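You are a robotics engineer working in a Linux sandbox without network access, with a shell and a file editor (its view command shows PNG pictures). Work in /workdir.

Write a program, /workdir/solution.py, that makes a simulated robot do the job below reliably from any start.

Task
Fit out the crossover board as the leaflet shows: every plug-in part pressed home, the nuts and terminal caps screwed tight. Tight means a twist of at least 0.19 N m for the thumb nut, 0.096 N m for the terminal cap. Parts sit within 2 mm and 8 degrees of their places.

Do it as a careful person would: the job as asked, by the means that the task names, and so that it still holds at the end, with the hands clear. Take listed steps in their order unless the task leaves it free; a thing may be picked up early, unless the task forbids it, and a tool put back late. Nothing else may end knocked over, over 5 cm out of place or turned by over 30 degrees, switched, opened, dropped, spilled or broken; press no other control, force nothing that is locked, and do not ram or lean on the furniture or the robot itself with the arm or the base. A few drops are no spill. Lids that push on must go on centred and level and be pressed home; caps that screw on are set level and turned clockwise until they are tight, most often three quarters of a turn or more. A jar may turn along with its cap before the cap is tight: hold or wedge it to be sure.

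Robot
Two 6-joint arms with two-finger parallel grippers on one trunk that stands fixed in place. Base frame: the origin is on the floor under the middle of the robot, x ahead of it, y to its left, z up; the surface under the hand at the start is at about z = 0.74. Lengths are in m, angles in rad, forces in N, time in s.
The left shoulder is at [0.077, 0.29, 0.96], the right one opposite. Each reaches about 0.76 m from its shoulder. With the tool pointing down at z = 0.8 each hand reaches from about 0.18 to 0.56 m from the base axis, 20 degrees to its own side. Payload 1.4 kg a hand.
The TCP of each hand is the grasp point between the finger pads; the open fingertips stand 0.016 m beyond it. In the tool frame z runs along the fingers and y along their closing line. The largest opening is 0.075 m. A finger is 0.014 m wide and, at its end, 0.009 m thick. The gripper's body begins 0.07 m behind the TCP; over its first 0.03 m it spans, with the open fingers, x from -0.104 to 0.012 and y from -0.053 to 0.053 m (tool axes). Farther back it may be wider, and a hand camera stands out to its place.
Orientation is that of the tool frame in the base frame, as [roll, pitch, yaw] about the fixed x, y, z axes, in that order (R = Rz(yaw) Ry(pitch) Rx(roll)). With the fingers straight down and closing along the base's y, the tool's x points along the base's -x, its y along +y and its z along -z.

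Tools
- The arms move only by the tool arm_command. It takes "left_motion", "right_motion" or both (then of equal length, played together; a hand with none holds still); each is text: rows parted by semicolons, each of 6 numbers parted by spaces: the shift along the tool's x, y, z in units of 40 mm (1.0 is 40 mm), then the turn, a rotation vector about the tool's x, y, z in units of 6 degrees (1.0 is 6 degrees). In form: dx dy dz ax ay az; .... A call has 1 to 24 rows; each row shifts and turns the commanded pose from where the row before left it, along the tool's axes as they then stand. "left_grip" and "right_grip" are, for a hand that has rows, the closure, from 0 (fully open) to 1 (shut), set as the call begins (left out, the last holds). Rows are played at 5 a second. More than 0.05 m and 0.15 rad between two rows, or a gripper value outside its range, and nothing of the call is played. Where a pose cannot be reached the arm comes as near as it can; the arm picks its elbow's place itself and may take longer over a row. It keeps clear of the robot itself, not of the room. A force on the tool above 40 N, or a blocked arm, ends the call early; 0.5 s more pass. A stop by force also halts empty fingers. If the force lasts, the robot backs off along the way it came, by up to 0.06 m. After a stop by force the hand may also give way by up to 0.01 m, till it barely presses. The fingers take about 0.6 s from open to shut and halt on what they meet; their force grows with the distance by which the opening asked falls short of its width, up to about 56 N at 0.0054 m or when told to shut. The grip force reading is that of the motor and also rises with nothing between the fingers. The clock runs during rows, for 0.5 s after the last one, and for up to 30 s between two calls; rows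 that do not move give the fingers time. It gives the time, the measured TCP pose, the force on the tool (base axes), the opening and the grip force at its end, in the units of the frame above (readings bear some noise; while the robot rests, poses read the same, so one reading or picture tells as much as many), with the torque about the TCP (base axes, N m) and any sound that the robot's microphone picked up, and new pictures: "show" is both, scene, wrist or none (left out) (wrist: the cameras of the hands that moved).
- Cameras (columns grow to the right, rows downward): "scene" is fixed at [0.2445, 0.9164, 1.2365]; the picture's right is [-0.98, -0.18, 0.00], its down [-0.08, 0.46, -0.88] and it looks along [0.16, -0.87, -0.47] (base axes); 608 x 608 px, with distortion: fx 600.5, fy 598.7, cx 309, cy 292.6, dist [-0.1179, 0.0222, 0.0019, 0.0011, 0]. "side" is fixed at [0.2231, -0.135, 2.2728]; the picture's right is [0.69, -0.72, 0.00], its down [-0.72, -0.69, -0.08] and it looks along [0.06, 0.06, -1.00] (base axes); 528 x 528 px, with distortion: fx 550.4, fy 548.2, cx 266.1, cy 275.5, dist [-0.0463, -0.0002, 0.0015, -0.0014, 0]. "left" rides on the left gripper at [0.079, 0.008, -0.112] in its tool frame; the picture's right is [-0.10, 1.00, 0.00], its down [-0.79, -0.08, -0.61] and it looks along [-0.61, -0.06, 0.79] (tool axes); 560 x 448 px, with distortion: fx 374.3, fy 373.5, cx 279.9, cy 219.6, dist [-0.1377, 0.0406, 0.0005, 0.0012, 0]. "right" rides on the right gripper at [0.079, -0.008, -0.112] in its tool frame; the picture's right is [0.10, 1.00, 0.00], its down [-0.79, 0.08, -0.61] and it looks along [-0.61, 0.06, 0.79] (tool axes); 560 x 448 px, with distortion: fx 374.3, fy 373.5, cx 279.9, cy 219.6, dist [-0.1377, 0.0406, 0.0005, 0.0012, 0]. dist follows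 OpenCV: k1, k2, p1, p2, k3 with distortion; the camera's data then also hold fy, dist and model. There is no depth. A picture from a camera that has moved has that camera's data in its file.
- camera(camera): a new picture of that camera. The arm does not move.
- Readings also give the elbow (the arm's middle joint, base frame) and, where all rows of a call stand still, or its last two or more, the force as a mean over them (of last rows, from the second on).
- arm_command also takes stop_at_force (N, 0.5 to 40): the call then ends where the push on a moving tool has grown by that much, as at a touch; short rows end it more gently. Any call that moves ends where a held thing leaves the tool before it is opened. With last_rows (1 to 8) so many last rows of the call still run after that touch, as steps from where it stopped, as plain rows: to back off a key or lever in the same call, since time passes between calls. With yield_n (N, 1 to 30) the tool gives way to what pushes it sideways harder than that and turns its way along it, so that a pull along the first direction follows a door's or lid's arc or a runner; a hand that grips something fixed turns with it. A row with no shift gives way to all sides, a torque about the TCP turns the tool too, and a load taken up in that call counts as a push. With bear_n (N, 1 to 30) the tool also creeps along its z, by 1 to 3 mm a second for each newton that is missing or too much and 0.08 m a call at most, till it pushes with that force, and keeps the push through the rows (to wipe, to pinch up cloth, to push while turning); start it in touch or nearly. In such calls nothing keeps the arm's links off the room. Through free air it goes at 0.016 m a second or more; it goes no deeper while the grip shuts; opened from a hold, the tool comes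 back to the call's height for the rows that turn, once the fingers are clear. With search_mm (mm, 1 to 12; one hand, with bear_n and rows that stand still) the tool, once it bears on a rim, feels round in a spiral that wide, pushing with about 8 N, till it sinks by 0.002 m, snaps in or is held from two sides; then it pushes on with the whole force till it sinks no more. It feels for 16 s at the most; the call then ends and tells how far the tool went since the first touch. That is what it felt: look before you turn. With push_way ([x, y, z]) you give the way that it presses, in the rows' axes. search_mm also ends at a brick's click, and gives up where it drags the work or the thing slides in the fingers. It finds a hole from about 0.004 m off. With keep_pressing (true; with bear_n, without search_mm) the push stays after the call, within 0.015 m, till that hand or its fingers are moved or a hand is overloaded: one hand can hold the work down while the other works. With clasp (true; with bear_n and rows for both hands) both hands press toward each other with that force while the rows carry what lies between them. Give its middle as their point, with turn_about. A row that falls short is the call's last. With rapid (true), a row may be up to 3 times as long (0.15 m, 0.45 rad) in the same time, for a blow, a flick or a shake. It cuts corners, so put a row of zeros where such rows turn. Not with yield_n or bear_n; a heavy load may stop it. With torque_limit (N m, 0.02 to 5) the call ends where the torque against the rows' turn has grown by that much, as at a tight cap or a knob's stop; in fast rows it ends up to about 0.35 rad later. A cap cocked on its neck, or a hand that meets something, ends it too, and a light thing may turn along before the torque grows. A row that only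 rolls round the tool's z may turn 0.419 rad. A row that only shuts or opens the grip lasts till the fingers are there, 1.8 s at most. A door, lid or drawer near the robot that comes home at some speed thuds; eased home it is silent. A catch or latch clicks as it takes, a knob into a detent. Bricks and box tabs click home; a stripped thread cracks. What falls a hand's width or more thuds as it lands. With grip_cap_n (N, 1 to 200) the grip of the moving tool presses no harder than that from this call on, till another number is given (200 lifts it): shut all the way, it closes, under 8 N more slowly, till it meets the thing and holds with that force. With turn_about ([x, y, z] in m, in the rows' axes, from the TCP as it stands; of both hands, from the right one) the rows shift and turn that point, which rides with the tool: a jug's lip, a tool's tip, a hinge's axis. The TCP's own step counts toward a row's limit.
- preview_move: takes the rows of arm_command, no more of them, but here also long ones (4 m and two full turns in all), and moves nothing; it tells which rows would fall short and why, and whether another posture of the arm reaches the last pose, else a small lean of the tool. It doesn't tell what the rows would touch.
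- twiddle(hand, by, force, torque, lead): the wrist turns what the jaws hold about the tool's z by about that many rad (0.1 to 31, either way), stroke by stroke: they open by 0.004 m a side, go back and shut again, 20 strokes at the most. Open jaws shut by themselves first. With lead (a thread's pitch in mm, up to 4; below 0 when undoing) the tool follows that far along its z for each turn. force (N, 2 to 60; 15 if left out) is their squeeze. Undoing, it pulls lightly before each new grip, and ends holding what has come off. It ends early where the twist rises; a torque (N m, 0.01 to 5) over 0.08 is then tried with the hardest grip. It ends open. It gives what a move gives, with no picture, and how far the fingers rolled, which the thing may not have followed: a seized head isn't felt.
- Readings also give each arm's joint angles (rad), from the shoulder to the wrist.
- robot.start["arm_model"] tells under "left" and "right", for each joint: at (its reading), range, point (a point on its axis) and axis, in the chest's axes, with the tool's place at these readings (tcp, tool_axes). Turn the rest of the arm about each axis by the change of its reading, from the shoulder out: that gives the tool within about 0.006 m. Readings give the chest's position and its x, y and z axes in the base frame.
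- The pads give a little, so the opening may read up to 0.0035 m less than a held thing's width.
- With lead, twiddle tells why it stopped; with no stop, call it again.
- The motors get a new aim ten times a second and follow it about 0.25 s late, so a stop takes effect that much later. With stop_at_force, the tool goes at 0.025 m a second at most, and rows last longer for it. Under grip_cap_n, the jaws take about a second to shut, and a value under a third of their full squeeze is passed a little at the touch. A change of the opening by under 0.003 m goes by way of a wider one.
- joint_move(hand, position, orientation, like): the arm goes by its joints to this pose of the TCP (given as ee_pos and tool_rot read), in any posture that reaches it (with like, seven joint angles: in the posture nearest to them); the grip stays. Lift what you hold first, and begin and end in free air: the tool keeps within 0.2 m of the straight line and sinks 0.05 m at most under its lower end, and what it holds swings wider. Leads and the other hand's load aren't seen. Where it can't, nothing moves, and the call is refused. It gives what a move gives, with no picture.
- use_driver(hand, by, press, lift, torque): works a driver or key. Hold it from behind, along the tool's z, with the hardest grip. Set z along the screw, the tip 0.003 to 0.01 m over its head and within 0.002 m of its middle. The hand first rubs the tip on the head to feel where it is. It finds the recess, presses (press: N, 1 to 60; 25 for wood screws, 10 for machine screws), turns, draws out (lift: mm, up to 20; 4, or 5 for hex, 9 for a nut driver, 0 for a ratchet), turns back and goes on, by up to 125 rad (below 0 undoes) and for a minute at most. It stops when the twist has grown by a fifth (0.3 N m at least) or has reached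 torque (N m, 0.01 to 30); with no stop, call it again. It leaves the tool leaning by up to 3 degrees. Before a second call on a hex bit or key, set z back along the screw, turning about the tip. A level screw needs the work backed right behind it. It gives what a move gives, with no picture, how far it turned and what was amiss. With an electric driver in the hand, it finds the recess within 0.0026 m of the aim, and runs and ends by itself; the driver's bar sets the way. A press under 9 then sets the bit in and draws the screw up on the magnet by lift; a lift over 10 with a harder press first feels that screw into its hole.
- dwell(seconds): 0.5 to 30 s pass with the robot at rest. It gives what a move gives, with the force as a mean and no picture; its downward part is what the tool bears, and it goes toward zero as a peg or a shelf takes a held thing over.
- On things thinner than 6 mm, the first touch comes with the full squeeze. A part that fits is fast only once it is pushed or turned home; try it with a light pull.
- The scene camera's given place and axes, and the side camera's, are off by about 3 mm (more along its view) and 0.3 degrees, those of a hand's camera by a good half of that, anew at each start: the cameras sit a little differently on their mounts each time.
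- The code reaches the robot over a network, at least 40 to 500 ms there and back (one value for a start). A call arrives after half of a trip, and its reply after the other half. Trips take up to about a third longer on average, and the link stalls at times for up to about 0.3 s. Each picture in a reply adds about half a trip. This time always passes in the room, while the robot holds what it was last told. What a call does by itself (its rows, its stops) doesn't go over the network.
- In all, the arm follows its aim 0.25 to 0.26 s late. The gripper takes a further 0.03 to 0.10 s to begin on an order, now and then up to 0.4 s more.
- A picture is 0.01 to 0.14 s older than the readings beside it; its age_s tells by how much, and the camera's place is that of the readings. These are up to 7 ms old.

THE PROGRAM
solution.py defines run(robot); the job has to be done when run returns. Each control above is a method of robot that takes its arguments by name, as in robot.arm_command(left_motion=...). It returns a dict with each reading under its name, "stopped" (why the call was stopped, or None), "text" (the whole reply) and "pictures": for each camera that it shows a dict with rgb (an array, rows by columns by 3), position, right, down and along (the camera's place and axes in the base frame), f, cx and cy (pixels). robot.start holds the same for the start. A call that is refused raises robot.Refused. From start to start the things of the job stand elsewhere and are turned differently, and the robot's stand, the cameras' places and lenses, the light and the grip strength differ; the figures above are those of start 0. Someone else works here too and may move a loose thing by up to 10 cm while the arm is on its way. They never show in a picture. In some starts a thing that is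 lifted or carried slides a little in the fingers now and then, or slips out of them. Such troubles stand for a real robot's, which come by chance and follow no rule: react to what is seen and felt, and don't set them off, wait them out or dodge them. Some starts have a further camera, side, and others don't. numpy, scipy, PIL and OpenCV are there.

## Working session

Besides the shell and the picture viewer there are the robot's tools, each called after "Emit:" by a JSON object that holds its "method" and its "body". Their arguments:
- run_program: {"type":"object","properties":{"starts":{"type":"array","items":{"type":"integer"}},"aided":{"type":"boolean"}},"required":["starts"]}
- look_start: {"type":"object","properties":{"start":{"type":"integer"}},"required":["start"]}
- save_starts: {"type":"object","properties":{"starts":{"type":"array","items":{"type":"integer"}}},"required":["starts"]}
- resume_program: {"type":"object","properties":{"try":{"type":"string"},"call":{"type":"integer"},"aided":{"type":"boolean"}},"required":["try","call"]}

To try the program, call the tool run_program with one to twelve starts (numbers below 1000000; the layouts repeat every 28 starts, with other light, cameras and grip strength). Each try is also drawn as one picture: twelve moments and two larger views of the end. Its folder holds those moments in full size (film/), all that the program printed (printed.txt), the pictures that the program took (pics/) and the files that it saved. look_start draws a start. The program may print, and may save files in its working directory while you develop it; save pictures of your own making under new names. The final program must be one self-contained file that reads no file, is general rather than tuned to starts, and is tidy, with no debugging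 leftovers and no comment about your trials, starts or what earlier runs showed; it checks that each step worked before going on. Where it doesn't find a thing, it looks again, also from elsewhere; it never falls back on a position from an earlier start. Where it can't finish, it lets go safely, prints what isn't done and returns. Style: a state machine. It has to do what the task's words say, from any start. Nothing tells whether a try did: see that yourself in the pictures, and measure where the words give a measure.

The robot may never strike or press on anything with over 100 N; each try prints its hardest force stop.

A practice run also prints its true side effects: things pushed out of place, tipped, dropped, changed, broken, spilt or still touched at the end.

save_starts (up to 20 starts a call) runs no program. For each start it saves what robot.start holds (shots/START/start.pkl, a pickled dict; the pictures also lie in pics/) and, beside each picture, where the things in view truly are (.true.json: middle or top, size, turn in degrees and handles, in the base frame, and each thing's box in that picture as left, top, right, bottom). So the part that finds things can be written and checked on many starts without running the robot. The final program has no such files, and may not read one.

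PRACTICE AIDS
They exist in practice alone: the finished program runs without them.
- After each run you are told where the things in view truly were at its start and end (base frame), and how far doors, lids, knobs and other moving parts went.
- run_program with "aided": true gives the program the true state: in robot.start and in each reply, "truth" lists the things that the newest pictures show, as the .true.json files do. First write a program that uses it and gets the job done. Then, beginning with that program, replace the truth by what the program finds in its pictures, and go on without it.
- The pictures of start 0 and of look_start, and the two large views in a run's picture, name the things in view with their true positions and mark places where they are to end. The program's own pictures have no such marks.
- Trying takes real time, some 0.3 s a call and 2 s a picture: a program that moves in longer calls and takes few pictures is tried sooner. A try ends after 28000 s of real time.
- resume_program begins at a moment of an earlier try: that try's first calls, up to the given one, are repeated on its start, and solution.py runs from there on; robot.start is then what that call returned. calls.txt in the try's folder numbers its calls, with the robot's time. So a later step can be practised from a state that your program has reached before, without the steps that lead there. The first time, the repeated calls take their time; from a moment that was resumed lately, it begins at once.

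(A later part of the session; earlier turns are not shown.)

```bash
cd /workdir; cat src/k_see.py src/g_space.py
```

```text
from j_grasp import *
from contextlib import suppress
from itertools import product


# ------------------------------------------------------------------- looking

BENCH = np.array([[TABLE_FRONT + 4, -560], [335, 595]])
LOOKALIKES = (CEMENT, LOAD)


class Looker(Planner):
    """Finds the board, the leaflet and the parts, and measures them."""

    def __init__(self, robot):
        super().__init__(robot)
        self.leaflet = self.last_seen = None
        self.spares, self.mistaken = [], []

    def find_leaflet(self, views, margin):
        """Take the leaflet for an obstacle, which reaches margin mm beyond what the views suggest."""
        picture = self.robot.start['pictures']['scene']
        low, high = np.array([(50, -340), (380, 340)])
        if self.leaflet is not None:
            low, high = np.maximum(low, self.leaflet[:2, 3] - 130), np.minimum(high, self.leaflet[:2, 3] + 130)
            points = apply(self.leaflet, leaflet_probes()[0][:, 0])
            views = sorted(views, key=lambda view: -view.sees(view.project(points)).sum())[:8]
        self.leaflet = search_leaflet([View(picture, self.calibration.arms['base'] @ camera_pose(picture))] + views, low, high)
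        sheet = Solid(self.leaflet @ shift([8, 0, 140]), [13 + margin / 4, 216 + margin, 165])
        prop = Solid(self.leaflet @ shift([57, 0, 140]), [62 + margin / 4, 165 + 1.6 * margin, 165])
        foot = Solid(self.leaflet @ turn(1, -LEAFLET_SLANT) @ shift([95, 0, 0]), [95, 212 + margin, 3])
        self.backdrop = [BACK_OF_BENCH, sheet, prop, foot]

    def seat_cameras(self):
        for arm in self.arms:
            view = self.view(arm, self.robot.start['pictures'][arm.side])
            seat, support, information = fit_seat(view, arm.side, arm.opening)
            if support > 0.4:
                self.calibration.seats[arm.side] = (seat, np.linalg.cholesky(information).T)
        self.calibration.fit()

    def lock_on(self, arm):
        """Search a view from high above for the board, and take it as the arm's first sighting."""
        calibration, views = self.calibration, []
        for _ in range(6):
            for joints in self.viewpoints(arm, np.zeros(3), (300, 350), (55, 85), views, (8, 16)):
                views.append(self.view(arm, self.picture(arm.side, self.go_alone(arm, joints))))
                view, fits = views[-1], []
                area = min(3 * calibration.doubt(arm.side, arm.joints), 130)
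                for view.pose in search_board(view, area, np.array([-5, -2.5, 0, 2.5, 5]) * DEG)[:4]:
                    fits.append(track_board(view, FITTINGS, 8) or (None, None, 0))
                view.pose, information, good = max(fits, key=lambda fit: fit[2])[:3]
                if good >= 40:
                    calibration.add(arm.side, arm.joints, arm.sense, view.pose, information)
                    calibration.fit(4)
                    return view
                view.pose = arm.pose @ arm.mount
        raise Trouble('the board is not to be found')

    def calibrate(self, arm, count):
        """Look at the board in the postures about which the least is known."""
        views = []
        for _ in range(count):
            target = np.array([0, self.random.uniform(-70, 70), 0])
            choices = self.viewpoints(arm, target, (190, 260), (50, 88), count=40)
            if choices:
                doubts = np.array([self.calibration.doubt(arm.side, joints) for joints in choices])
                with suppress(NoWay):
                    views.append(self.look_from(arm, choices[np.argmin(np.abs(doubts - 4))]))
        return views

    def find_board(self):
        self.seat_cameras()
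        self.find_leaflet([], 80)
        views = []
        for arm in self.arms:
            views.append(self.lock_on(arm))
            self.find_leaflet(views, 60)
            views += self.calibrate(arm, 5)
        return views

    def nearer_arm(self, point):
        return min(self.arms, key=lambda arm: norm(arm.foot[:3, 3] - point))

    def survey(self, area, views):
        """Add to the views until each spot of an area of the table has been seen from two sides."""
        spots = np.stack(np.meshgrid(*map(np.arange, area[0] + 5, area[1], (25, 25)), TABLE + 8), -1).reshape(-1, 3)
        spots = spots[gaps(np.c_[spots, np.zeros(len(spots))][:, None], self.backdrop) > 10]
        lens = {arm: self.view(arm, self.robot.start['pictures'][arm.side]) for arm in self.arms}

        def shows(view):
            return view.sees(view.project(spots)) & (norm(spots - view.eye) < 430) & (unit(view.eye - spots)[:, 2] > 0.68)

        wanted = np.maximum(2 - sum((shows(view) for view in views), np.zeros(len(spots))), 0)
        for _ in range(26):
            if np.sum(wanted ** 2) <= 0.015 * len(spots):
                break
            side = spots[np.argmax(wanted * (2000 + spots[:, 1])), 1]
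            targets = self.random.choice(spots, 3, p=unit(wanted * np.exp((spots[:, 1] - side).clip(None, 0) / 120)) ** 2)
            options = []
            for target in targets:
                arm = self.nearer_arm(target)
                for joints in self.viewpoints(arm, target, (250, 340), (55, 88), aims=(0, 14), count=8):
                    lens[arm].pose = self.calibration.camera(arm.side, joints)
                    fresh = min([norm(view.eye - lens[arm].eye) for view in views] + [80]) / 80
                    options.append((fresh * shows(lens[arm]) @ wanted ** 2, arm, joints))
            gain, arm, joints = max(options, key=lambda option: option[0], default=(0, None, None))
            if gain:
                with suppress(NoWay):
                    views.append(self.look_from(arm, joints))
                    wanted = np.maximum(wanted - shows(views[-1]), 0)
            else:
                wanted[norm(spots[:, None] - targets).min(1) < 40] = 0
        return views

    def take_stock(self, area, views):
        """Replace what is known of the loose parts in an area of the table by what the views show."""
        x, y = np.meshgrid(*map(np.arange, area[0], area[1], (3.0, 3.0)), indexing='ij')
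        grid = np.stack([x, y, np.where((np.abs(x) < 95) & (np.abs(y) < 150), 8, -6)], -1)
        dots = np.concatenate([grid, 0 * grid[..., :1]], -1)[..., None, :]
        known = self.loose() + self.spares
        inside = [part for part in known if np.all((part.pose[:2, 3] > area[0] + 10) & (part.pose[:2, 3] < area[1] - 10))]
        self.parts, self.spares = [part for part in self.parts if part not in known], []
        total, weights = colour_maps(views, grid, self.backdrop[1:] + self.things())
        total *= ((gaps(dots, self.backdrop[1:]) > 12) & (x > TABLE_FRONT + 8))[..., None]
        for colours, count in product((HUES, ('black', 'white'), ('grey',)), (2, 5)):
            total *= gaps(dots, self.things())[..., None] > 4
            kinds = [kind for kind in KINDS if kind.colour in colours and self.missing(kind)]
            spots = [(kind, *spot) for kind in kinds
                     for spot in colour_spots(kind, total, weights, grid, self.missing(kind) + (3 if colours is HUES else 5))]
            spots += [(part.kind, part.pose[:3, 3], 0.5) for part in inside if part.kind in kinds
                      and not any(kind is part.kind and norm((spot - part.pose[:3, 3])[:2]) < 6 for kind, spot, _ in spots)]
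            found = [self.sight(*spot, views, count) for spot in spots]
            found += [part for part in known if part.kind in kinds and part not in inside + self.spares]
            for part in sorted(filter(None, found), key=lambda part: -part.score):
                if not self.is_taken(part):
                    (self.parts if self.missing(part.kind) else self.spares).append(part)

    def loose(self):
        return [part for part in self.parts if not part.place and part.in_hand is None]

    def missing(self, kind):
        return max(sum(place.kind is kind for place in PLACES) - sum(part.kind is kind for part in self.parts), 0)

    def is_taken(self, part):
        """Whether something else is known to be where the part seems to lie."""
        middle, lying = part.pose[:3, 3], [each for each in self.parts if each.in_hand is None]
        core = place_balls(part.pose, part_balls(part.kind) * [0.55, 0.55, 0.55, 0])
        return (gaps(core, [each.solids[0] for each in lying if not each.rough]) < -1
                or any(norm(each.pose[:2, 3] - middle[:2]) < 16 for each in lying)
                or any(kind is part.kind and norm(spot - middle) < 12 for kind, spot in self.mistaken))

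    def sight(self, kind, spot, clarity, views, count):
        """The part near the spot, if it is there, as the best two of the count nearest views show it."""
        ring, solids = spot + norm(kind.half) * np.array([EX, EY, -EX, -EY]), BOARD + RAILS + self.things()
        merits = [view.sees(view.project(ring)).mean() ** 2 * view.scale(spot) * unit(view.eye - spot)[2] ** 2 for view in views]
        fits = []
        for view in [views[k] for k in np.argsort(merits)[::-1][:count] if merits[k] > 0.2]:
            pose, support = self.fit_resting(kind, [view], spot, 13 if kind.colour == 'grey' else 9, solids, 2)
            fits.append((support, likeness(kind, pose, [view], solids), pose, view))
        if not fits:
            return None
        fits = sorted(fits, key=lambda fit: -fit[0] - fit[1])[:2]
        support, colour = np.mean([fit[:2] for fit in fits], 0)
        part = Part(kind, max(fits, key=lambda fit: fit[0])[2], support + colour + clarity, support < 0.64)
        self.orient(part, [fit[3] for fit in fits], solids)
        return part if support > 0.3 and colour > 0.15 and support + colour > 0.62 else None

    @staticmethod
    def fit_resting(kind, views, spot, reach, solids, count):
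        """The best fit to the views of a part that rests on the table, the board or a rail, and its support."""
        x, y = spot[:2]
        edge = gaps(np.array([[x, y, -1, 0]]), BOARD + RAILS)
        levels = [TABLE] * bool(edge > -0.5 or max(abs(x) - 90, abs(y) - 145) > 0) + [0] * bool(edge < reach)
        poses = np.concatenate([resting_poses(kind, x, y, level) for level in levels])
        moves = square_grid(reach, 1.5, (-1.5, 1.5) if len(views) > 1 else (0,))
        scores = outline_scores(kind, views, poses, moves, solids)
        if not kind.pitch:
            scores *= 0.85 + 0.15 * poses[:, 2, 2:3]
        fits = [fit_part(kind, views, pose, spread_along(inv(pose), [5, 5, 2], [1, 1, 8]), solids, (4, 3, 2))[:2]
                for pose in best_few(poses, moves, scores, count)]
        return max(fits, key=lambda fit: fit[1])

    @staticmethod
    def fit_leaning(kind, views, spot, solids):
        """The best fit to the views of a part in any attitude, and its support."""
        poses, moves = leaning_poses(kind, spot), square_grid(10, 2, np.arange(-8, 15, 2))
        fits = [fit_part(kind, views, pose, spread_along(np.eye(4), [4] * 3, [10] * 3), solids, (6, 4, 3, 2))[:2]
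                for pose in best_few(poses, moves, outline_scores(kind, views, poses, moves, solids, 1.0), 10)]
        corners = np.c_[body_edges(kind)[0][:, -1], np.zeros(len(body_edges(kind)[0]))]
        sunk = [-gaps(place_balls(pose, corners), [TABLE_TOP] + BOARD + RAILS) for pose, _ in fits]
        return max(((pose, support - 0.04 * max(depth - 2, 0)) for (pose, support), depth in zip(fits, sunk)), key=lambda fit: fit[1])

    @staticmethod
    def orient(part, views, solids):
        """Turn the part's pose so that it has its top where the views show it; a coil is the same either way up."""
        kind, poses = part.kind, part.pose @ turnings(part.kind)
        evidence = poses[:, 2, 2] if kind in COILS else top_evidence(kind, views, poses, solids)
        part.pose = poses[np.argmax(evidence + 1.5 * bool(kind.torque) * (poses[:, 2, 2] > 0.9))]
        part.oriented = kind in COILS or (kind is not CAN and lead_of_best(evidence, poses) > 4)
        if kind.torque:
            part.pose = fit_part(kind, views, part.pose, spread_along(np.eye(4), [1.5] * 3, [0.5] * 3), solids)[0]

    def measure(self, part, views, leaning):
        """Fit a loose part, or one that looks like it, to close views; tell whether they bear it out."""
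        spot, fits = part.pose[:3, 3], []
        solids = BOARD + RAILS + [solid for solid in self.things(part) if solid.distance(spot) > 2]
        unfitted = [kind for kind in LOOKALIKES if any(place.kind is kind and not self.filled(place) for place in PLACES)]
        for kind in unfitted if part.kind in unfitted and not part.sure else [part.kind]:
            pose, support = self.fit_resting(kind, views, spot, 12, solids, 5)
            if leaning:
                other, better = self.fit_leaning(kind, views, spot, solids)
                pose, support = (other, better) if better > support + 0.04 else (pose, support)
            fits.append((support, kind, pose))
        support, kind, pose = max(fits, key=lambda fit: fit[0] + 0.03 * (fit[1] is part.kind))
        colour = likeness(kind, pose, views, solids)
        if support < 0.42 or colour < (0.0 if kind in LOOKALIKES and support > 0.6 else 0.12 if kind is LOAD else 0.25):
            return False
        part.kind, part.pose, part.score, part.rough = kind, pose, support + colour + 1, support < 0.68 and not leaning
        part.sure = support > 0.68
        self.orient(part, views, solids)
        return True

    def filled(self, place):
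        return next((part for part in self.parts if part.place is place), None)

    def look_closely(self, point, count, views=()):
        """The views, and count more of a point from other sides."""
        arm, views = self.nearer_arm(point), list(views)
        for _ in range(count):
            views += [self.look_from(arm, joints) for joints in self.viewpoints(arm, point, apart_from=views)]
        return views

    def is_seated(self, part, views):
        """Whether the views bear out that a part is where it was put."""
        kind, solids = part.kind, BOARD + self.things(part)
        pose, support, _ = fit_part(kind, views, part.pose, spread_along(np.eye(4), [1, 1, 3], [1, 1, 2]), solids)
        off = (pose - part.pose)[:3, 3]
        coloured = kind.colour not in HUES or likeness(kind, pose, views, solids) > 0.15
        return support > 0.45 and norm(off[:2]) < 2 and abs(off[2]) < 2.5 and coloured

    def confirm(self, part, views):
        """Whether a part is where it was put, as the views or else fresh ones show."""
        return self.is_seated(part, views) or self.is_seated(part, self.look_closely(part.pose[:3, 3], 3))

    def inspect(self, part):
        """Look at a loose part from close by, and tell whether it is there."""
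        views, there = [], False
        for count in (2, 1):
            views = self.look_closely(part.pose[:3, 3], count, views)
            there = bool(views) and self.measure(part, views, count == 1)
            propped = gaps(place_balls(part.pose, part_balls(part.kind)), BOARD + RAILS + self.things(part)) < 3
            if there and not (part.rough or propped):
                break
        for other in self.parts:
            if there and other.rough and norm(other.pose[:3, 3] - part.pose[:3, 3]) < 70:
                self.measure(other, views, True)
        return there
from f_paint import *


# --------------------------------------------------------------- free space

TABLE_TOP = block((TABLE_FRONT - 5, 900), (-1500, 1500), (TABLE - 40, TABLE))
BEAM = block((-200, 170), (-445, 445), (790, 860))
BACK_OF_BENCH = block((365, 700), (-900, 900), (TABLE, 110))
LINK_BALLS = [(0, 0.5, 42), (0, 1, 48), (1, 0.25, 40), (1, 0.5, 36), (1, 0.75, 36), (1, 1, 44), (2, 1, 40)]


def place_balls(pose, balls):
    centres = apply(pose, balls[..., :3])
    return np.concatenate([centres, np.broadcast_to(balls[..., 3:], centres.shape[:-1] + (1,))], -1)


def link_balls(joints):
    """An arm up to its wrist as balls, from the arm's base."""
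    points = arm_points(joints)
    centres = [points[..., k, :] * (1 - share) + points[..., k + 1, :] * share for k, share, _ in LINK_BALLS]
    outward = -(turn(2, joints[..., 0]) @ turn(1, joints[..., 1:4].sum(-1)))[..., :3, 0]
    centres += [points[..., 3, :] + 72 * outward, 0.7 * points[..., 2, :] + 0.3 * points[..., 3, :] + 55 * outward]
    radii = np.array([ball[2] for ball in LINK_BALLS] + [44, 36])
    centres = np.stack(centres, -2)
    return np.concatenate([centres, np.broadcast_to(radii[:, None], centres.shape[:-1] + (1,))], -1)


def part_balls(kind):
    """Points on the corners, edges and pins of a part."""
    points = body_edges(kind)[0][:, -1]
    if kind.pitch:
        points = np.vstack([points, [[0, y, -kind.half[2] - PIN_LENGTH] for y in (kind.pitch / 2, -kind.pitch / 2)]])
    return np.c_[points, np.ones(len(points))]


def gaps(balls, solids, reach=30.0):
    """The smallest distance of each set of balls from the solids, as far as reach."""
    flat = balls.reshape(-1, 4)
    best = np.full(len(flat), reach)
    low, high = (flat[:, :3] - flat[:, 3:] - reach).T.copy(), (flat[:, :3] + flat[:, 3:] + reach).T.copy()
    lowest, highest = low.min(1, initial=np.inf), high.max(1, initial=-np.inf)
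    for solid in solids:
        bottom, top = solid.centre - solid.extent, solid.centre + solid.extent
        if np.all(lowest < top) and np.all(highest > bottom):
            near = np.flatnonzero((low[2] < top[2]) & (low[1] < top[1]) & (high[1] > bottom[1])
                                  & (low[0] < top[0]) & (high[0] > bottom[0]))
            best[near] = np.minimum(best[near], solid.distance(flat[near, :3]) - flat[near, 3])
    return best.reshape(balls.shape[:-1]).min(-1, initial=reach)


def ball_gaps(a, b):
    return (norm(a[..., :, None, :3] - b[..., None, :, :3]) - a[..., :, None, 3] - b[..., None, :, 3]).min((-1, -2))


def hand_gaps(balls, pose, opening):
    """The smallest distance of each set of balls from a hand."""
    return (hand_distance(apply(inv(pose), balls[..., :3]), opening) - balls[..., 3]).min(-1)


def hands_gap(poses, opening, other_opening):
    """How far a hand keeps from the other one, for each pose of that in its own frame."""
    return np.minimum(hand_gaps(place_balls(poses, hand_balls(other_opening)), np.eye(4), opening),
                      hand_gaps(place_balls(inv(poses), hand_balls(opening)), np.eye(4), other_opening))


def interpolate(waypoints, step=0.07):
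    """Joint angles in small steps along straight lines between the waypoints."""
    path = [waypoints[0][None]]
    for a, b in zip(waypoints, waypoints[1:]):
        path.append(np.linspace(a, b, int(np.max(np.abs(b - a) * [1.5, 1.5, 1.2, 0.8, 0.6, 0.4]) / step) + 2)[1:])
    return np.vstack(path)


def between(a, b, count):
    """Poses on the straight way from a to b, without a."""
    return a @ twist(np.linspace(0, 1, count + 1)[1:, None] * untwist(inv(a) @ b))
```

```bash
cd /workdir; cat dev/t112.py | head -40; cat dev/trace.py; cat dev/harness.py; cat dev/ed.py; ls runs | tail -20; df -h /workdir | tail -1
```

```text
import sys;sys.path[:0]=['/workdir/dev','/workdir/src']
from hold import *
import glob,os
np.set_printoptions(precision=1,suppress=True,linewidth=200)
R=[]
for run in sorted(os.path.basename(p) for p in glob.glob('/workdir/runs/03[1-3]_*')):
    C=[c for c in calls(run) if isinstance(c[2],dict)]
    cmd={s:read_pose(C[0][2],s) for s in SIDES};prev=C[0][2]
    for n,(name,a,r) in enumerate(C):
        if name=='joint_move':
            T=shift(1000*np.array(a['position']));T[:3,:3]=Rotation.from_euler('xyz',a['orientation']).as_matrix();cmd[a['hand']]=T
        if name=='arm_command':
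            for s in SIDES:
                if s+'_motion' in a:
                    rows=np.array([[float(x) for x in row.split()] for row in a[s+'_motion'].split(';')])*ROW_UNITS
                    c0=cmd[s]
                    for row in rows: cmd[s]=cmd[s]@twist(row)
                    m=read_pose(r,s);e=untwist(inv(m)@cmd[s]);J=inverse(inv(ARM_BASE[s])@m);Jc=inverse(inv(ARM_BASE[s])@cmd[s])
                    mv=norm((m-read_pose(prev,s))[:3,3])
                    bl=bool(r['stopped']) and 'blocked' in r['stopped'] and s in r['stopped']
                    R.append((run,n,s,bl,bool(r['stopped']),norm(e[:3]),norm(e[3:])/DEG,mv,J/DEG,(Jc-J)*1e3,norm(np.array(r[s+'_wrist_force'])),len(rows),r['clock']-prev['clock'],np.array(r[s+'_joint angles'])))
                    if r['stopped']: cmd[s]=m
        if 'clock' in r: prev=r
pickle.dump(R,open('/tmp/t112.pkl','wb'))
for x in R:
    if x[3]: print(*x[:3],np.array(x[5:8]),x[8],x[9],round(x[10],1),x[11],round(x[12],1))
far=[x for x in R if x[2]=='right' and x[8][0]>52];print(len(far),'right far');far=[x for x in R if x[2]=='left' and x[8][0]<-52];print(len(far),'left far')
for x in R:
    if x[0]=='033_start6' and x[2]=='right' and x[8][0]>52: print(*x[1:4],np.array(x[5:8]),x[8],x[9],round(x[10],1),x[11],round(x[12],1))
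def _wrap(cls, name, after=None, before=None):
    old = getattr(cls, name)
    def new(self, *a, **k):
        note = before(self, *a, **k) if before else None
        out = old(self, *a, **k)
        if after: after(self, out, note, *a, **k)
        return out
    setattr(cls, name, new)
def _at(m): return f'#{m.robot.count}'
def _r(x, n=1): return np.round(np.array(x, float), n).tolist()
def _step(j, state):
    log(f'{_at(j.rig)} t{getattr(j.rig, "clock", 0):.0f} cpu{time.process_time():.0f} {state.name}', j.place.kind.name if j.place and state.name in ('LOCATE', 'TIGHTEN', 'SEARCH') else '') if state.name != 'CHOOSE' else 0
_wrap(Job, 'step', before=_step)
def _call(m, out, note, *a, **k):
    m.clock = out['clock']; m.reply = out
    x = [l.strip() for l in out['text'].splitlines() if 'heard' in l or 'out of reach' in l]
    if x or (out['stopped'] and 'torque grew' not in out['stopped']): log('   ', _at(m), x, out['stopped'] or '')
_wrap(Rig, 'call', _call)
_wrap(Looker, 'take_stock', lambda m, o, n, area, v: log('    stock', len(v), [(p.kind.name[:6], _r(p.pose[:2, 3], 0), _r(p.score)) for p in m.loose() if np.all((p.pose[:2, 3] > area[0]) & (p.pose[:2, 3] < area[1]))]))
_wrap(Looker, 'measure', lambda m, o, n, p, v, l: log('    measure', p.kind.name, len(v), o, _r(p.pose[:3, 3]), 'up', _r(p.pose[2, :3], 2), 'score', _r(p.score - 1, 2), 'rough' * bool(p.rough), 'oriented' * bool(p.oriented)))
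_refit, _RIG, _FITS = refit, [], open('fits.pkl', 'wb')
_wrap(Rig, '__init__', lambda m, *a: _RIG.append(m))
def refit(kind, view, pose, spread, solids=()):
    o = _refit(kind, view, pose, spread, solids); m = _RIG[0]; arm = m.holder
    log('    refit', _at(m), _r(o[1], 2), _r(show(inv(pose) @ o[0])))
    base = m.calibration.arms['base']
    T = sorted([t for t in m.robot.last.get('truth') or [] if t['name'] == kind.name], key=lambda t: norm(apply(base, 1000 * np.array(t['centre'])) - pose[:3, 3]))
    pickle.dump(dict(n=m.robot.count, kind=kind.name, seq=getattr(view, 'seq', None), lens=dict(f=view.focal[0], fy=view.focal[1], cx=view.centre[0], cy=view.centre[1], dist=view.dist), view=view.pose, free=np.packbits(view.free), hands=[(h.pose, h.opening) for h in view.hands], prior=pose, spread=spread, post=o[0], support=o[1], tool=arm and arm.pose, own=bool(arm) and norm(view.eye - (arm.pose @ arm.mount)[:3, 3]) < 3, truth=T[0] if T else None, base=base, solids=[(s.pose, s.half, s.round) for s in solids]), _FITS); _FITS.flush()
    return o
_roll = roll_evidence
def roll_evidence(view, pose, rolls):
    o = _roll(view, pose, rolls)
    log('      roll', None if o is None else (_r(o.max(), 2), np.argmax(o) / 2, _true(_RIG[0], CAN, pose @ rolls[np.argmax(o)])))
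    return o
_wrap(Handler, 'pick_up', before=lambda m, arm, p, g: log('    pick', arm.side, 'closing', _r(g[:3, 1], 2), 'z', _r(g[:3, 2], 2), 'at', _r(g[:3, 3]), 'down', _r((p.pose @ g)[2, 2], 2)))
_wrap(Handler, 'take', lambda m, o, n, arm, p, w, *a: log('    took', _at(m), arm.side, _r(w), _r(arm.opening)))
_wrap(Handler, 'hand_over', before=lambda m, arm, g: log('    pass', 'closing', _r(g[:3, 1], 2), 'z', _r(g[:3, 2], 2), 'at', _r(g[:3, 3])))
_wrap(Handler, 'examine', lambda m, o, n, arm: log('    examined', _r(show(inv(n) @ arm.load.in_hand))), lambda m, arm: arm.load.in_hand)
_wrap(Handler, 'lay_aside', lambda m, o, n, *a: log('    laid', _r(n.pose[:3, 3])), lambda m, arm: arm.load)
def _settle(m, o, n, arm, pose):
    if norm(o) > 1.5: log('    settle', _at(m), _r(o))
_wrap(Rig, 'settle', _settle)
def _true(m, kind, pose):
    T = m.robot.last.get('truth') or []
    base = m.calibration.arms['base']
    middle = apply(pose, np.array([0, 0, -4.0 * bool(kind.pitch)]))
    T = [(apply(base, 1000 * np.array(t['centre'])) - middle, t) for t in T if t['name'] == kind.name]
    if not T: return ''
    d, t = min(T, key=lambda e: norm(e[0]))
    yaw = wrap(t['yaw'] + np.arctan2(base[1, 0], base[0, 0]) / DEG - np.arctan2(pose[1, 1], pose[0, 1]) / DEG, 180)
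    return f"TRUE {_r(d)} yaw {yaw:.0f} tilt {t['tilt']} vs {np.arccos(np.clip(pose[2, 2], -1, 1)) / DEG:.0f}"
def _td(m, o, n, arm, pose, spot, *a):
    off, z = m.offset(arm, pose); log('    touch', _at(m), 'aim', _r(spot * [1, 1, 57.3]), 'got', _r(off * [1, 1, 57.3]), 'z', _r(z), _true(m, arm.load.kind, arm.pose @ arm.load.in_hand))
_fp, _LAST = fit_part, [0]
def fit_part(*a, **k):
    o = _fp(*a, **k)
    if 'radii' in k: _LAST[0] = o[1]
    return o
def _ch(m, o, n, arm, view, *a, **k):
    log('      hold', _r(_LAST[0], 2), 'MOVED' * bool(o), 'UNSTEADY' * (not arm.load.steady), _r(show(arm.load.in_hand @ inv(n) if 0 else inv(n) @ arm.load.in_hand)), _true(m, arm.load.kind, arm.pose @ arm.load.in_hand))
_wrap(Handler, 'check_hold', _ch, lambda m, arm, *a, **k: arm.load.in_hand.copy())
_te = top_evidence
def top_evidence(kind, views, poses, solids=()):
    o = _te(kind, views, poses, solids)
    if kind is not CAN and (len(views) == 1 or kind.torque) and _RIG[0].robot.count > 1 and sys._getframe(2).f_code.co_name != 'sight': log('      top', _r(o))
    return o
def _vw(m, o, n, arm, picture): o.seq = picture.get('seq')
_wrap(Rig, 'view', _vw)
_wrap(Rig, 'anchor', before=lambda m, arm: arm.adrift and log('    anchor', _at(m), arm.side, _r(arm.slack * 1e3, 0)))
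def _rp(m, o, n, paths, *a, **k):
    for arm, path in paths.items():
        miss = norm((forward(arm.joints) - forward(path[-1]))[:3, 3])
        if miss > 6: log('    short', _at(m), arm.side, _r(miss), _r(arm.slack * 1e3, 0))
_wrap(Mover, 'run_paths', _rp)
_wrap(Fitter, 'touch_down', _td)
def _ph(m, o, n, arm, pose):
    off, z = m.offset(arm, pose); log('      press', o, _r(off * [1, 1, 57.3]), 'z', _r(z), _true(m, arm.load.kind, arm.pose @ arm.load.in_hand))
_wrap(Fitter, 'press_home', _ph)
def _lg(m, arm):
    pl = min(PLACES, key=lambda p: norm(p.pose[:3, 3] - (arm.pose @ arm.load.in_hand)[:3, 3]))
    log('    release', arm.side, 'off', _r((arm.pose @ arm.load.in_hand)[:3, 3] - pl.pose[:3, 3]), 'tool x', _r(arm.pose[:3, 0], 2), 'z', _r(arm.pose[:3, 2], 2))
_wrap(Handler, 'let_go', before=_lg)
def _sw(m, o, n, arm, pose, grasp, a, b, **k):
    if o['stopped'] or (b < a and (k.get('push') or k.get('speed'))): log('    swing', _at(m), arm.side, _r((a - b) / DEG), 'got', _r(m.swung(arm, pose, grasp) / DEG), 'z', _r(pose[2, 3]), 'tilt', _r(grasp[2, 2], 2), 'op', _r(arm.opening), 'stopped' * bool(o['stopped']))
_wrap(Fitter, 'swing', _sw)
def _wr(m, o, n, arm, pose, grasp, span, torque): log('      wrench', _at(m), o, _r(torque, 2), 'F', _r(arm.squeeze))
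_wrap(Fitter, 'wrench', _wr)
def _seen(m, o, n, part, views):
    solids = BOARD + m.things(part)
    pose, s, _ = fit_part(part.kind, views, part.pose, spread_along(np.eye(4), [1, 1, 3], [1, 1, 2]), solids)
    log('    seen', part.kind.name[:6], o, len(views), _r(s, 2), _r(likeness(part.kind, pose, views, solids), 2), _r(pose[:3, 3] - part.pose[:3, 3]), 'h', _r(part.pose[2, 3] - part.place.pose[2, 3]), _true(m, part.kind, part.pose))
_wrap(Looker, 'is_seated', _seen)
def _hover(m, o, n, arm, view, solids): m.learned = o
_wrap(Rig, 'learn', _hover)
_wrap(Fitter, 'find_way_in', before=lambda m, arm, place, pose: log('    hover', arm.side, 'learned', m.learned, 'trim', _r(show(arm.trim)), 'tool z', _r(arm.pose[:3, 2], 2)))
def show(T): v = untwist(T); return np.r_[v[:3], v[3:] / DEG]
_print = print
_BAD = []
def print(*a): log('!!!', *a); _print(*a); _BAD.append(a)
_jstep = Job.step
def _limited(j, state):
    if (len(_BAD) > 11 or j.rig.robot.count > 1400) and state is not State.FINISH:
        log('ABORT'); _print('ABORT'); return State.END
    return _jstep(j, state)
Job.step = _limited
def run(robot):
    job = Job(Recorder(robot))
    try: job.run()
    except Exception: log(traceback.format_exc()); _print('CRASH')
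    import resource; log('end', job.rig.robot.count, job.rig.clock, time.process_time(), resource.getrusage(resource.RUSAGE_SELF).ru_maxrss // 1024, 'MB')
import pickle
import time
import traceback
import sys
import numpy as np
np.set_printoptions(precision=2, suppress=True, linewidth=200)
LOGF = [None]


def log(*a):
    if LOGF[0] is None:
        LOGF[0] = open('log.txt', 'w')
    LOGF[0].write(' '.join(map(str, a)) + '\n'); LOGF[0].flush()


class Recorder:
    """Passes calls on to the robot and records them (pictures lie in pics/)."""

    def __init__(self, robot):
        self._robot = robot
        self.start = robot.start
        self.Refused = robot.Refused
        self.count = 0
        self.last = robot.start
        self._file = open('calls.pkl', 'wb')
        self._save('start', {}, robot.start)

    def _save(self, name, args, reply):
        if isinstance(reply, dict):
            reply = dict(reply)
            reply['pictures'] = {k: {a: b for a, b in p.items() if a != 'rgb'} for k, p in reply.get('pictures', {}).items()}
        pickle.dump((name, args, reply), self._file)
        self._file.flush()

    def __getattr__(self, name):
        def call(**args):
            try:
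                reply = getattr(self._robot, name)(**args)
            except self._robot.Refused as e:
                self._save(name, args, 'REFUSED ' + str(e))
                log('REFUSED', name, e)
                raise
            self.count += 1
            for side, picture in reply.get('pictures', {}).items(): picture['seq'] = (self.count, side)
            self.last = reply
            self._save(name, args, reply)
            return reply
        return call
def sub(f,a,b,n=1):
    f='/workdir/'+(f if '/' in f else 'src/'+f)
    s=open(f).read(); assert s.count(a)==n,(f,a,s.count(a))
    open(f,'w').write(s.replace(a,b))
def between(f,a,b,new):
    f='/workdir/'+(f if '/' in f else 'src/'+f)
    s=open(f).read(); i=s.index(a); j=s.index(b,i+1) if b else len(s)
    open(f,'w').write(s[:i]+new+s[j:])
030_start6
031_start1
031_start10
031_start11
031_start4
031_start6
031_start7
032_start1
032_start10
032_start12
032_start15
032_start4
032_start7
033_start0
033_start2
033_start3
033_start5
033_start6
033_start8
033_start9
/dev/vda        252G  4.0G   78G   5% /
```

```bash
cd /workdir; cat src/i_move.py src/b_model.py; grep -n "def \|^class " src/f_fit.py src/f_paint.py src/c_view.py src/e_hand.py
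```

```text
from h_rig import *
from itertools import islice, repeat


# ------------------------------------------------------- moving about the bench

PARKED = {side: inverse(inv(ARM_BASE[side]) @ downward([310, 445 * sign, 1000], 0.3 * sign, 0.25))
          for side, sign in zip(SIDES, (1, -1))}
TRAVEL_GAP = 14.0


class NoWay(Trouble):
    """The arms cannot get to where they are wanted."""


class Part:
    """A part, with its pose on the bench or in a hand.

    The score tells how well pictures bear the pose out. Rough means that only its whereabouts are known, sure that
    its kind is, oriented that its top is, and steady that its seat in the fingers is."""

    def __init__(self, kind, pose, score=0.0, rough=False):
        self.kind, self.pose, self.score, self.rough = kind, pose, score, rough
        self.sure = self.oriented = self.steady = False
        self.in_hand = self.place = None
        self.failures = self.moves = 0

    @property
    def upright(self):
        return self.pose[2, 2] > 0.9

    @property
    def solids(self):
        kind = self.kind
        if self.rough:
            return [Solid(shift(self.pose[:3, 3]), [norm(kind.half[1:]) + 3] * 2 + [kind.half.max() + 5], True)]
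        body = Solid(self.pose, kind.half, kind.round)
        if not kind.pitch or self.place:
            return [body]
        pins = self.pose @ shift([0, 0, -kind.half[2] - PIN_LENGTH / 2])
        return [body, Solid(pins, [1, kind.pitch / 2 + 1, PIN_LENGTH / 2])]


class Mover(Rig):
    """The rig, with what it knows of the things around it."""

    def __init__(self, robot):
        super().__init__(robot)
        self.parts = []
        self.backdrop = [BACK_OF_BENCH]
        self.random = np.random.default_rng(0)

    def things(self, skip=None):
        """What stands on the board and the table."""
        return FITTINGS + [solid for part in self.parts if part is not skip and part.in_hand is None for solid in part.solids]

    def obstacles(self, skip=None):
        beam = Solid(self.calibration.arms['base'] @ BEAM.pose, BEAM.half)
        return [TABLE_TOP, beam] + self.backdrop + BOARD + RAILS + self.things(skip)

    def room(self, arm, joints, opening=None, skip=None):
        """How far the arm keeps from the obstacles at each set of joint angles."""
        return gaps(arm.balls(joints, opening)[..., 1:, :], self.obstacles(skip))

    def room_between(self, joints, openings):
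        """How far the arms keep from each other, at their joint angles and openings."""
        a, b = (arm.balls(joints[arm], openings[arm]) for arm in self.arms)
        links = len(LINK_BALLS) + 2
        return np.min([hand_gaps(balls, arm.tool(joints[arm]), openings[arm]) for arm, balls in zip(self.arms, (b, a))]
                      + [ball_gaps(a[..., :links, :], b[..., :links, :]) - 10], 0)

    def backed(self, arm, joints, back):
        return np.clip(self.calibration.joints(arm.side, arm.tool(joints) @ shift([0, 0, -back])), JOINT_LOW, JOINT_HIGH)

    def raised(self, arm, joints, height):
        lifted = self.calibration.joints(arm.side, shift([0, 0, height]) @ arm.tool(joints))
        return lifted if arm.leeway(lifted) > 0.02 else np.clip(joints + np.array([0, -1.5, 1, 0, 0, 0]) * height / 400,
                                                                JOINT_LOW + 0.03, JOINT_HIGH - 0.03)

    def routes(self, arm, start, goal, opening):
        """Joint paths from the start to the goal that keep clear of the obstacles, the plainest first."""
        leave, arrive = self.backed(arm, start, 60), self.backed(arm, goal, 60)
        detours = [[], [arrive], [leave], [leave, arrive]]
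        for height in (50, 110):
            up, over = self.raised(arm, start, height), self.raised(arm, goal, height)
            detours += [[self.raised(arm, (start + goal) / 2, height)], [up], [over], [up, over]]
        detours += [[leave, PARKED[arm.side], arrive], [up, PARKED[arm.side], over]]
        detours += [[up, (up + over) / 2 + self.random.normal(0, 0.4, 6), over] for _ in range(25)]
        for detour in detours:
            path = interpolate([start] + detour + [goal])
            if all(arm.leeway(joints) > -0.03 for joints in detour) and arm.spares_itself(path[2:-2]).all():
                if keeps_clear(self.room(arm, path, opening), TRAVEL_GAP):
                    yield path

    def clear_paths(self, stands, goals, openings):
        """Paths on which the arms that have goals get there from their stands at the same time, if there are any."""
        choices = [self.routes(arm, stands[arm], goals[arm], openings[arm]) if arm in goals
                   else repeat(np.array([stands[arm]] * 2)) for arm in self.arms]
        for pair in islice(zip(*choices), 14 if len(goals) == 1 else 2):
            paths = dict(zip(self.arms, pair))
            rows = {arm: np.vstack([stands[arm], path]) for arm, path in pace(paths, 0.6).items()}
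            if keeps_clear(self.room_between(rows, openings), 20):
                return {arm: paths[arm] for arm in goals}

    def schedules(self, goals):
        """Ways to reach the goals in stages: at once, in turn, and with one arm or both parked first."""
        yield [goals]
        for parked in range(3):
            for order in (self.arms, self.arms[::-1]):
                stages = [{arm: PARKED[arm.side]} for arm in order[::-1][:parked]] + [{arm: goals[arm]} for arm in order if arm in goals]
                if len(stages) > 1:
                    yield stages

    def travel(self, goals, grips=None, **options):
        """Take one arm or both to joint angles, and their fingers to the openings in grips."""
        grips = grips or {}
        openings = {arm: max(arm.opening, grips.get(arm, 0)) for arm in self.arms}
        for stages in self.schedules(goals):
            stands, plan = {arm: arm.joints for arm in self.arms}, []
            for stage in stages:
                plan.append(self.clear_paths(stands, stage, openings))
                stands |= stage
                if not plan[-1] or (stage is not stages[-1] and self.room_between(stands, openings) < 20):
                    break
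            else:
                for paths in plan[:-1]:
                    self.run_paths(paths, grips)
                return self.run_paths(plan[-1], grips, **options)
        raise NoWay('there is no clear way')

    def run_paths(self, paths, grips, **options):
        for arm in paths:
            self.anchor(arm)
            arm.trim = np.eye(4)
        reply = self.follow(paths, grips={arm: grips[arm] for arm in grips if arm in paths}, hold=1, **options)
        miss = max(norm((forward(arm.joints) - forward(path[-1]))[:3, 3]) for arm, path in paths.items())
        if miss > 20:
            for arm in paths:
                if arm.adrift:
                    self.anchor(arm)
            self.follow({arm: path[np.argmin(norm(path - arm.joints))::-1] for arm, path in paths.items()}, 0.6)
        for arm in paths:
            arm.moves += np.inf if miss > 10 else 0
        if miss > 20:
            raise Trouble('an arm has been held up on its way')
        return reply

    def picture(self, camera, reply=None):
        """The camera's picture in the reply, or else a new one."""
        return (reply or {}).get('pictures', {}).get(camera) or self.robot.camera(camera=camera)['pictures'][camera]

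    def look(self, arm, reply=None):
        view = self.view(arm, self.picture(arm.side, reply))
        carried = [Solid(each.pose @ each.load.in_hand, each.load.kind.half + 2, each.load.kind.round)
                   for each in self.arms if each.load]
        self.learn(arm, view, self.things() + carried + [self.other(arm).hand] * self.are_close())
        return view

    def are_close(self):
        return bool(norm(self.arms[0].pose[:3, 3] - self.arms[1].pose[:3, 3]) < 330)

    def viewpoints(self, arm, target, distances=(180, 240), elevations=(55, 88), apart_from=(), aims=(2, 19), count=1):
        """Joint angles at which the hand's camera has the target ahead of its fingers, the nearest first."""
        draw = lambda low, high: self.random.uniform(low, high, 3000)
        bearing = turn(2, draw(-np.pi, np.pi)) @ turn(1, (90 + draw(*elevations)) * DEG)
        cameras = (shift(target) @ bearing @ shift(-draw(*distances)[:, None] * EZ) @ turn(2, draw(-np.pi, np.pi))
                   @ turn(0, -draw(*aims) * DEG))
        joints = self.calibration.joints(arm.side, cameras @ inv(arm.mount))
        cost = norm((joints - arm.joints) * [2, 2, 1.5, 1, 1, 0.7]) + 0.004 * norm(cameras[:, :3, 3] - target)
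        cost += 2 * np.maximum(0.6 + (cameras @ inv(arm.mount))[:, 2, 2], 0)
        for view in apart_from:
            cost += 6 * np.maximum(0.55 - norm(unit(view.eye - target) + bearing[:, :3, 2]), 0)
        order = np.flatnonzero(arm.can_take(joints, 0.06 if self.calibration.sightings[arm.side] else 0.3))
        order, found = order[np.argsort(cost[order])], []
        for batch in (order[:8], order[8:80]):
            if len(batch) and len(found) < count:
                found += list(joints[batch[self.room(arm, joints[batch], None if arm.load else OPEN) > 20]])
        return found[:count]

    def look_from(self, arm, joints):
        return self.look(arm, self.go_alone(arm, joints, None if arm.load else OPEN))

    def go_alone(self, arm, joints, opening=None):
        """Take an arm to joint angles and a picture from there, with the other arm out of the way."""
        idle = self.other(arm)
        goals = {arm: joints} | ({idle: PARKED[idle.side]} if np.abs(idle.joints - PARKED[idle.side]).max() > 0.1 else {})
        return self.travel(goals, {arm: opening} if opening else {}, show='wrist' if len(goals) == 1 else 'none')


def keeps_clear(room, gap):
    """Whether a path keeps the gap, or near its ends at least no less than the ends themselves."""
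    steps = np.arange(len(room))
    return bool(np.all(room >= np.minimum(gap, np.minimum(room[0] + steps, room[-1] + steps[::-1]) - 1.5)))
from a_geom import *
from dataclasses import dataclass


# ------------------------------------------------------------------ the kit
# Board frame: origin in the middle of the printed face, x towards the coils, y towards the rails.

TABLE = -16.0
TABLE_FRONT = -150.0
SOCKET_TOP = 9.0
PIN_LENGTH = 8.0


@dataclass(frozen=True)
class Kind:
    """A sort of part. Its frame lies in the middle of the body: z up when fitted, y along the pins' row."""
    name: str
    size: tuple
    colour: str
    pitch: float = 0.0
    round: bool = False
    torque: float = 0.0
    lead: float = 0.0
    hub: float = 0.0
    weight: float = 0.0

    @property
    def half(self):
        return np.array(self.size) / 2

    @property
    def bevel(self):
        return 0.9 if self.pitch or self.torque else 0.3

    @property
    def flank(self):
        """From which height to which the part has its full width."""
        return self.hub - self.half[2], self.half[2]


LARGE_COIL = Kind('large coil', (56, 56, 26), 'black', round=True, weight=2.1)
MEDIUM_COIL = Kind('medium coil', (44, 44, 22), 'white', round=True, weight=1.3)
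SMALL_COIL = Kind('small coil', (34, 34, 18), 'green', round=True, weight=0.7)
NUT = Kind('thumb nut', (26, 26, 13), 'brass', round=True, torque=0.19, lead=0.8, hub=4)
RED_CAP = Kind('red terminal cap', (21, 21, 20), 'red', round=True, torque=0.096, lead=1.1)
BLACK_CAP = Kind('black terminal cap', (21, 21, 20), 'black', round=True, torque=0.096, lead=1.1)
FILM = Kind('film capacitor', (16, 31, 25), 'red', 22.5)
BOX = Kind('box capacitor', (13, 26, 20), 'yellow', 15)
CAN = Kind('can capacitor', (22, 22, 32), 'blue', 10, round=True)
LINK = Kind('link plug', (12, 16, 22), 'purple', 8)
CEMENT = Kind('cement resistor', (12, 26, 26), 'white', 18)
POWER = Kind('power resistor', (12, 20, 30), 'green', 12.5)
FUSE = Kind('tweeter fuse', (10, 29, 20), 'orange', 20)
LOAD = Kind('load plug', (18, 36, 22), 'grey', 26)
COILS = (LARGE_COIL, MEDIUM_COIL, SMALL_COIL)

# The edges of turned parts: radius, height, and the slopes of the normals on both sides of the edge.
CAP_RINGS = [(10.9, -10, -90, 0), (11, 3, 0, 0), (10.4, 8.1, 0, 45), (9, 10, 45, 90), (3.4, 10, 90, 90), (2, 10, 90, 90),
             (2.3, -10, -90, -90)]
RINGS = {CAN: [(9.6, -16, -90, -45), (11, -14.6, -45, 0), (11, 14.6, 0, 45), (8.5, 16.1, 90, 90)],
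         NUT: [(13, -2.5, -90, 0), (13, 6.5, 0, 90), (3.2, 6.5, 90, 90), (7.7, -6.5, -90, -55), (4.2, -6.5, -90, -90)],
         RED_CAP: CAP_RINGS, BLACK_CAP: CAP_RINGS}


@dataclass(frozen=True)
class Place:
    """Where a part belongs: on a seat at (x, y, z), with the top of its stud or socket at mouth."""
    kind: Kind
    x: float
    y: float
    z: float = SOCKET_TOP
    mouth: float = SOCKET_TOP

    @property
    def pose(self):
        return shift([self.x, self.y, self.z + self.kind.half[2]])

    @property
    def lift(self):
        """How far above its seat the part rests when it misses its stud or socket."""
        return self.mouth - self.z + PIN_LENGTH * bool(self.kind.pitch)


LEAFLET_STEPS = [
    [Place(LARGE_COIL, 55, 105, 0, 36), Place(MEDIUM_COIL, 55, 20, 0, 32), Place(SMALL_COIL, 55, -55, 0, 28)],
    [Place(NUT, 55, 105, 26, 36), Place(NUT, 55, 20, 22, 32), Place(NUT, 55, -55, 18, 28),
     Place(RED_CAP, 62, -124, 12, 21), Place(BLACK_CAP, 4, -124, 12, 21)],
    [Place(FILM, -10, 115), Place(FILM, -10, 15)],
    [Place(BOX, -10, 65), Place(CAN, -10, -35), Place(LINK, -10, -78)],
    [Place(CEMENT, -62, 115), Place(POWER, -62, 65), Place(CEMENT, -62, 15)],
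    [Place(FUSE, -62, -40), Place(LOAD, -62, -105)],
]
PLACES = [place for step in LEAFLET_STEPS for place in step]
KINDS = list(dict.fromkeys(place.kind for place in PLACES))
SOCKETS = [place for place in PLACES if place.kind.pitch]
RAIL_X, RAIL_Y, RAIL_WIDTH = (40.0, -50.0), (185.0, 435.0), 32.0


class Solid:
    """A box, or a cylinder about its z axis."""

    def __init__(self, pose, half, round=False):
        self.pose, self.half, self.round = pose, np.array(half, float), round
        self.centre, self.extent = pose[:3, 3], np.abs(pose[:3, :3]) @ self.half

    def distance(self, points):
        p = np.abs((points - self.pose[:3, 3]) @ self.pose[:3, :3])
        if self.round:
            d = np.stack([np.hypot(p[..., 0], p[..., 1]) - self.half[0], p[..., 2] - self.half[2]], -1)
        else:
            d = p - self.half
        return norm(np.maximum(d, 0)) + np.minimum(d.max(-1), 0)

    def hides(self, eye, points, margin=0.0):
        """Whether the lines of sight from the eye to the points pass through the solid."""
        start = (eye - self.pose[:3, 3]) @ self.pose[:3, :3]
        way = (points - eye) @ self.pose[:3, :3] + 1e-9
        half = self.half + margin
        a, b = (-half - start) / way, (half - start) / way
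        near, far = np.minimum(a, b).max(-1), np.maximum(a, b).min(-1)
        if self.round:
            square = np.sum(way[..., :2] ** 2, -1)
            middle = -(way[..., :2] @ start[:2]) / square
            spread = middle ** 2 - (start[:2] @ start[:2] - half[0] ** 2) / square
            root = np.sqrt(np.maximum(spread, 0))
            near, far = np.maximum(near, middle - root), np.minimum(far, middle + root)
        return (near < far) & (near < 1) & (far > 0)


def block(x, y, z, round=False):
    low, high = np.transpose([x, y, z]).astype(float)
    return Solid(shift((low + high) / 2), (high - low) / 2, round)


def post(x, y, radius, top):
    return block((x - radius, x + radius), (y - radius, y + radius), (0, top), True)


BOARD = [block((-103, 103), (-158, 158), (TABLE, -4)), block((-95, 95), (-150, 150), (TABLE, 0))]
RAILS = [block((x - RAIL_WIDTH / 2, x + RAIL_WIDTH / 2), RAIL_Y, (TABLE, 0)) for x in RAIL_X]
FITTINGS = ([block((s.x - 5, s.x + 5), (s.y - s.kind.pitch / 2 - 4, s.y + s.kind.pitch / 2 + 4), (0, SOCKET_TOP))
             for s in SOCKETS]
            + [post(p.x, p.y, 2.5, p.mouth) for p in PLACES if p.kind.torque]
            + [post(p.x, p.y, 11, p.z) for p in PLACES if p.kind in (RED_CAP, BLACK_CAP)])
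src/f_fit.py:7:def match_edges(view, strokes, seen, radius):
src/f_fit.py:20:def fit_edges(views, outline, first, spread, radii, growth=0.0, start=np.zeros(6)):
src/f_fit.py:27:    def placed(states):
src/f_fit.py:57:def fit_seat(view, side, opening):
src/f_fit.py:68:def body_edges(kind):
src/f_fit.py:84:def part_outline(kind, eye):
src/f_fit.py:102:def outline_in_sight(kind, view, pose, solids):
src/f_fit.py:111:def fit_part(kind, views, first, spread, solids=(), radii=(5, 3, 2), start=np.zeros(6)):
src/f_fit.py:115:def refit(kind, view, pose, spread, solids=()):
src/f_fit.py:117:    def merit(fit):
src/f_fit.py:130:def pin_strokes(kind):
src/f_fit.py:135:def pin_evidence(kind, views, poses, solids=()):
src/f_fit.py:155:def roll_evidence(view, pose, rolls):
src/f_fit.py:174:def edge_maps(view, middle, zoom, size):
src/f_fit.py:185:def outline_scores(kind, views, poses, moves, solids, grain=1.6):
src/f_fit.py:217:def leaning_poses(kind, centre):
src/f_fit.py:225:def resting_poses(kind, x, y, level):
src/f_fit.py:235:def spread_along(axes, shifts, turns):
src/f_fit.py:240:def best_few(poses, moves, scores, count):
src/f_fit.py:245:def square_grid(reach, step, heights=(0,)):
src/f_fit.py:250:def turnings(kind):
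src/f_fit.py:259:def top_evidence(kind, views, poses, solids=()):
src/f_fit.py:268:def lead_of_best(evidence, poses):
src/f_paint.py:11:def ramp(value, low, high):
src/f_paint.py:16:def tones(view):
src/f_paint.py:29:def paint(view, points):
src/f_paint.py:43:def colour_maps(views, grid, solids):
src/f_paint.py:59:def colour_spots(kind, total, weights, grid, count):
src/f_paint.py:71:def likeness(kind, pose, views, solids=()):
src/c_view.py:7:class View:
src/c_view.py:11:    def __init__(self, picture, pose):
src/c_view.py:22:    def light(self):
src/c_view.py:26:    def eye(self):
src/c_view.py:29:    def pixels(self, local):
src/c_view.py:40:    def project(self, points):
src/c_view.py:43:    def rays(self, uv):
src/c_view.py:49:    def on_level(self, uv, z):
src/c_view.py:53:    def sees(self, uv):
src/c_view.py:56:    def in_sight(self, points, solids=()):
src/c_view.py:64:    def cover(self, balls):
src/c_view.py:71:    def scale(self, point):
src/c_view.py:76:def sample(image, uv, how=cv2.INTER_LINEAR):
src/c_view.py:84:def camera_pose(picture):
src/c_view.py:88:def stroke(a, b, count=6):
src/c_view.py:92:def arcs(centre, radius, pieces, count=6):
src/c_view.py:97:def normals(uv):
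src/c_view.py:103:def profiles(image, uv, across, weights, offsets):
src/c_view.py:110:def peaks(response, offsets, preference):
src/c_view.py:123:def board_marks():
src/c_view.py:142:def match_marks(view, solids, radius):
src/c_view.py:173:def track_board(view, solids, spread):
src/c_view.py:203:def board_sketch(step):
src/c_view.py:214:def search_board(view, area, tilts=(0.0,), yaws=np.arange(-12, 13, 3) * DEG):
src/c_view.py:254:def leaflet_probes():
src/c_view.py:266:def search_leaflet(views, low, high):
src/e_hand.py:28:def hand_balls(opening):
src/e_hand.py:34:def wedge_distance(points, opening):
src/e_hand.py:40:def hand_distance(points, opening):
src/e_hand.py:46:class Hand:
src/e_hand.py:49:    def __init__(self, pose, opening):
src/e_hand.py:52:    def hides(self, eye, points, margin=0.0):
src/e_hand.py:62:def hand_mask(view, mount, opening):
src/e_hand.py:76:def hand_outline(side, opening):
```

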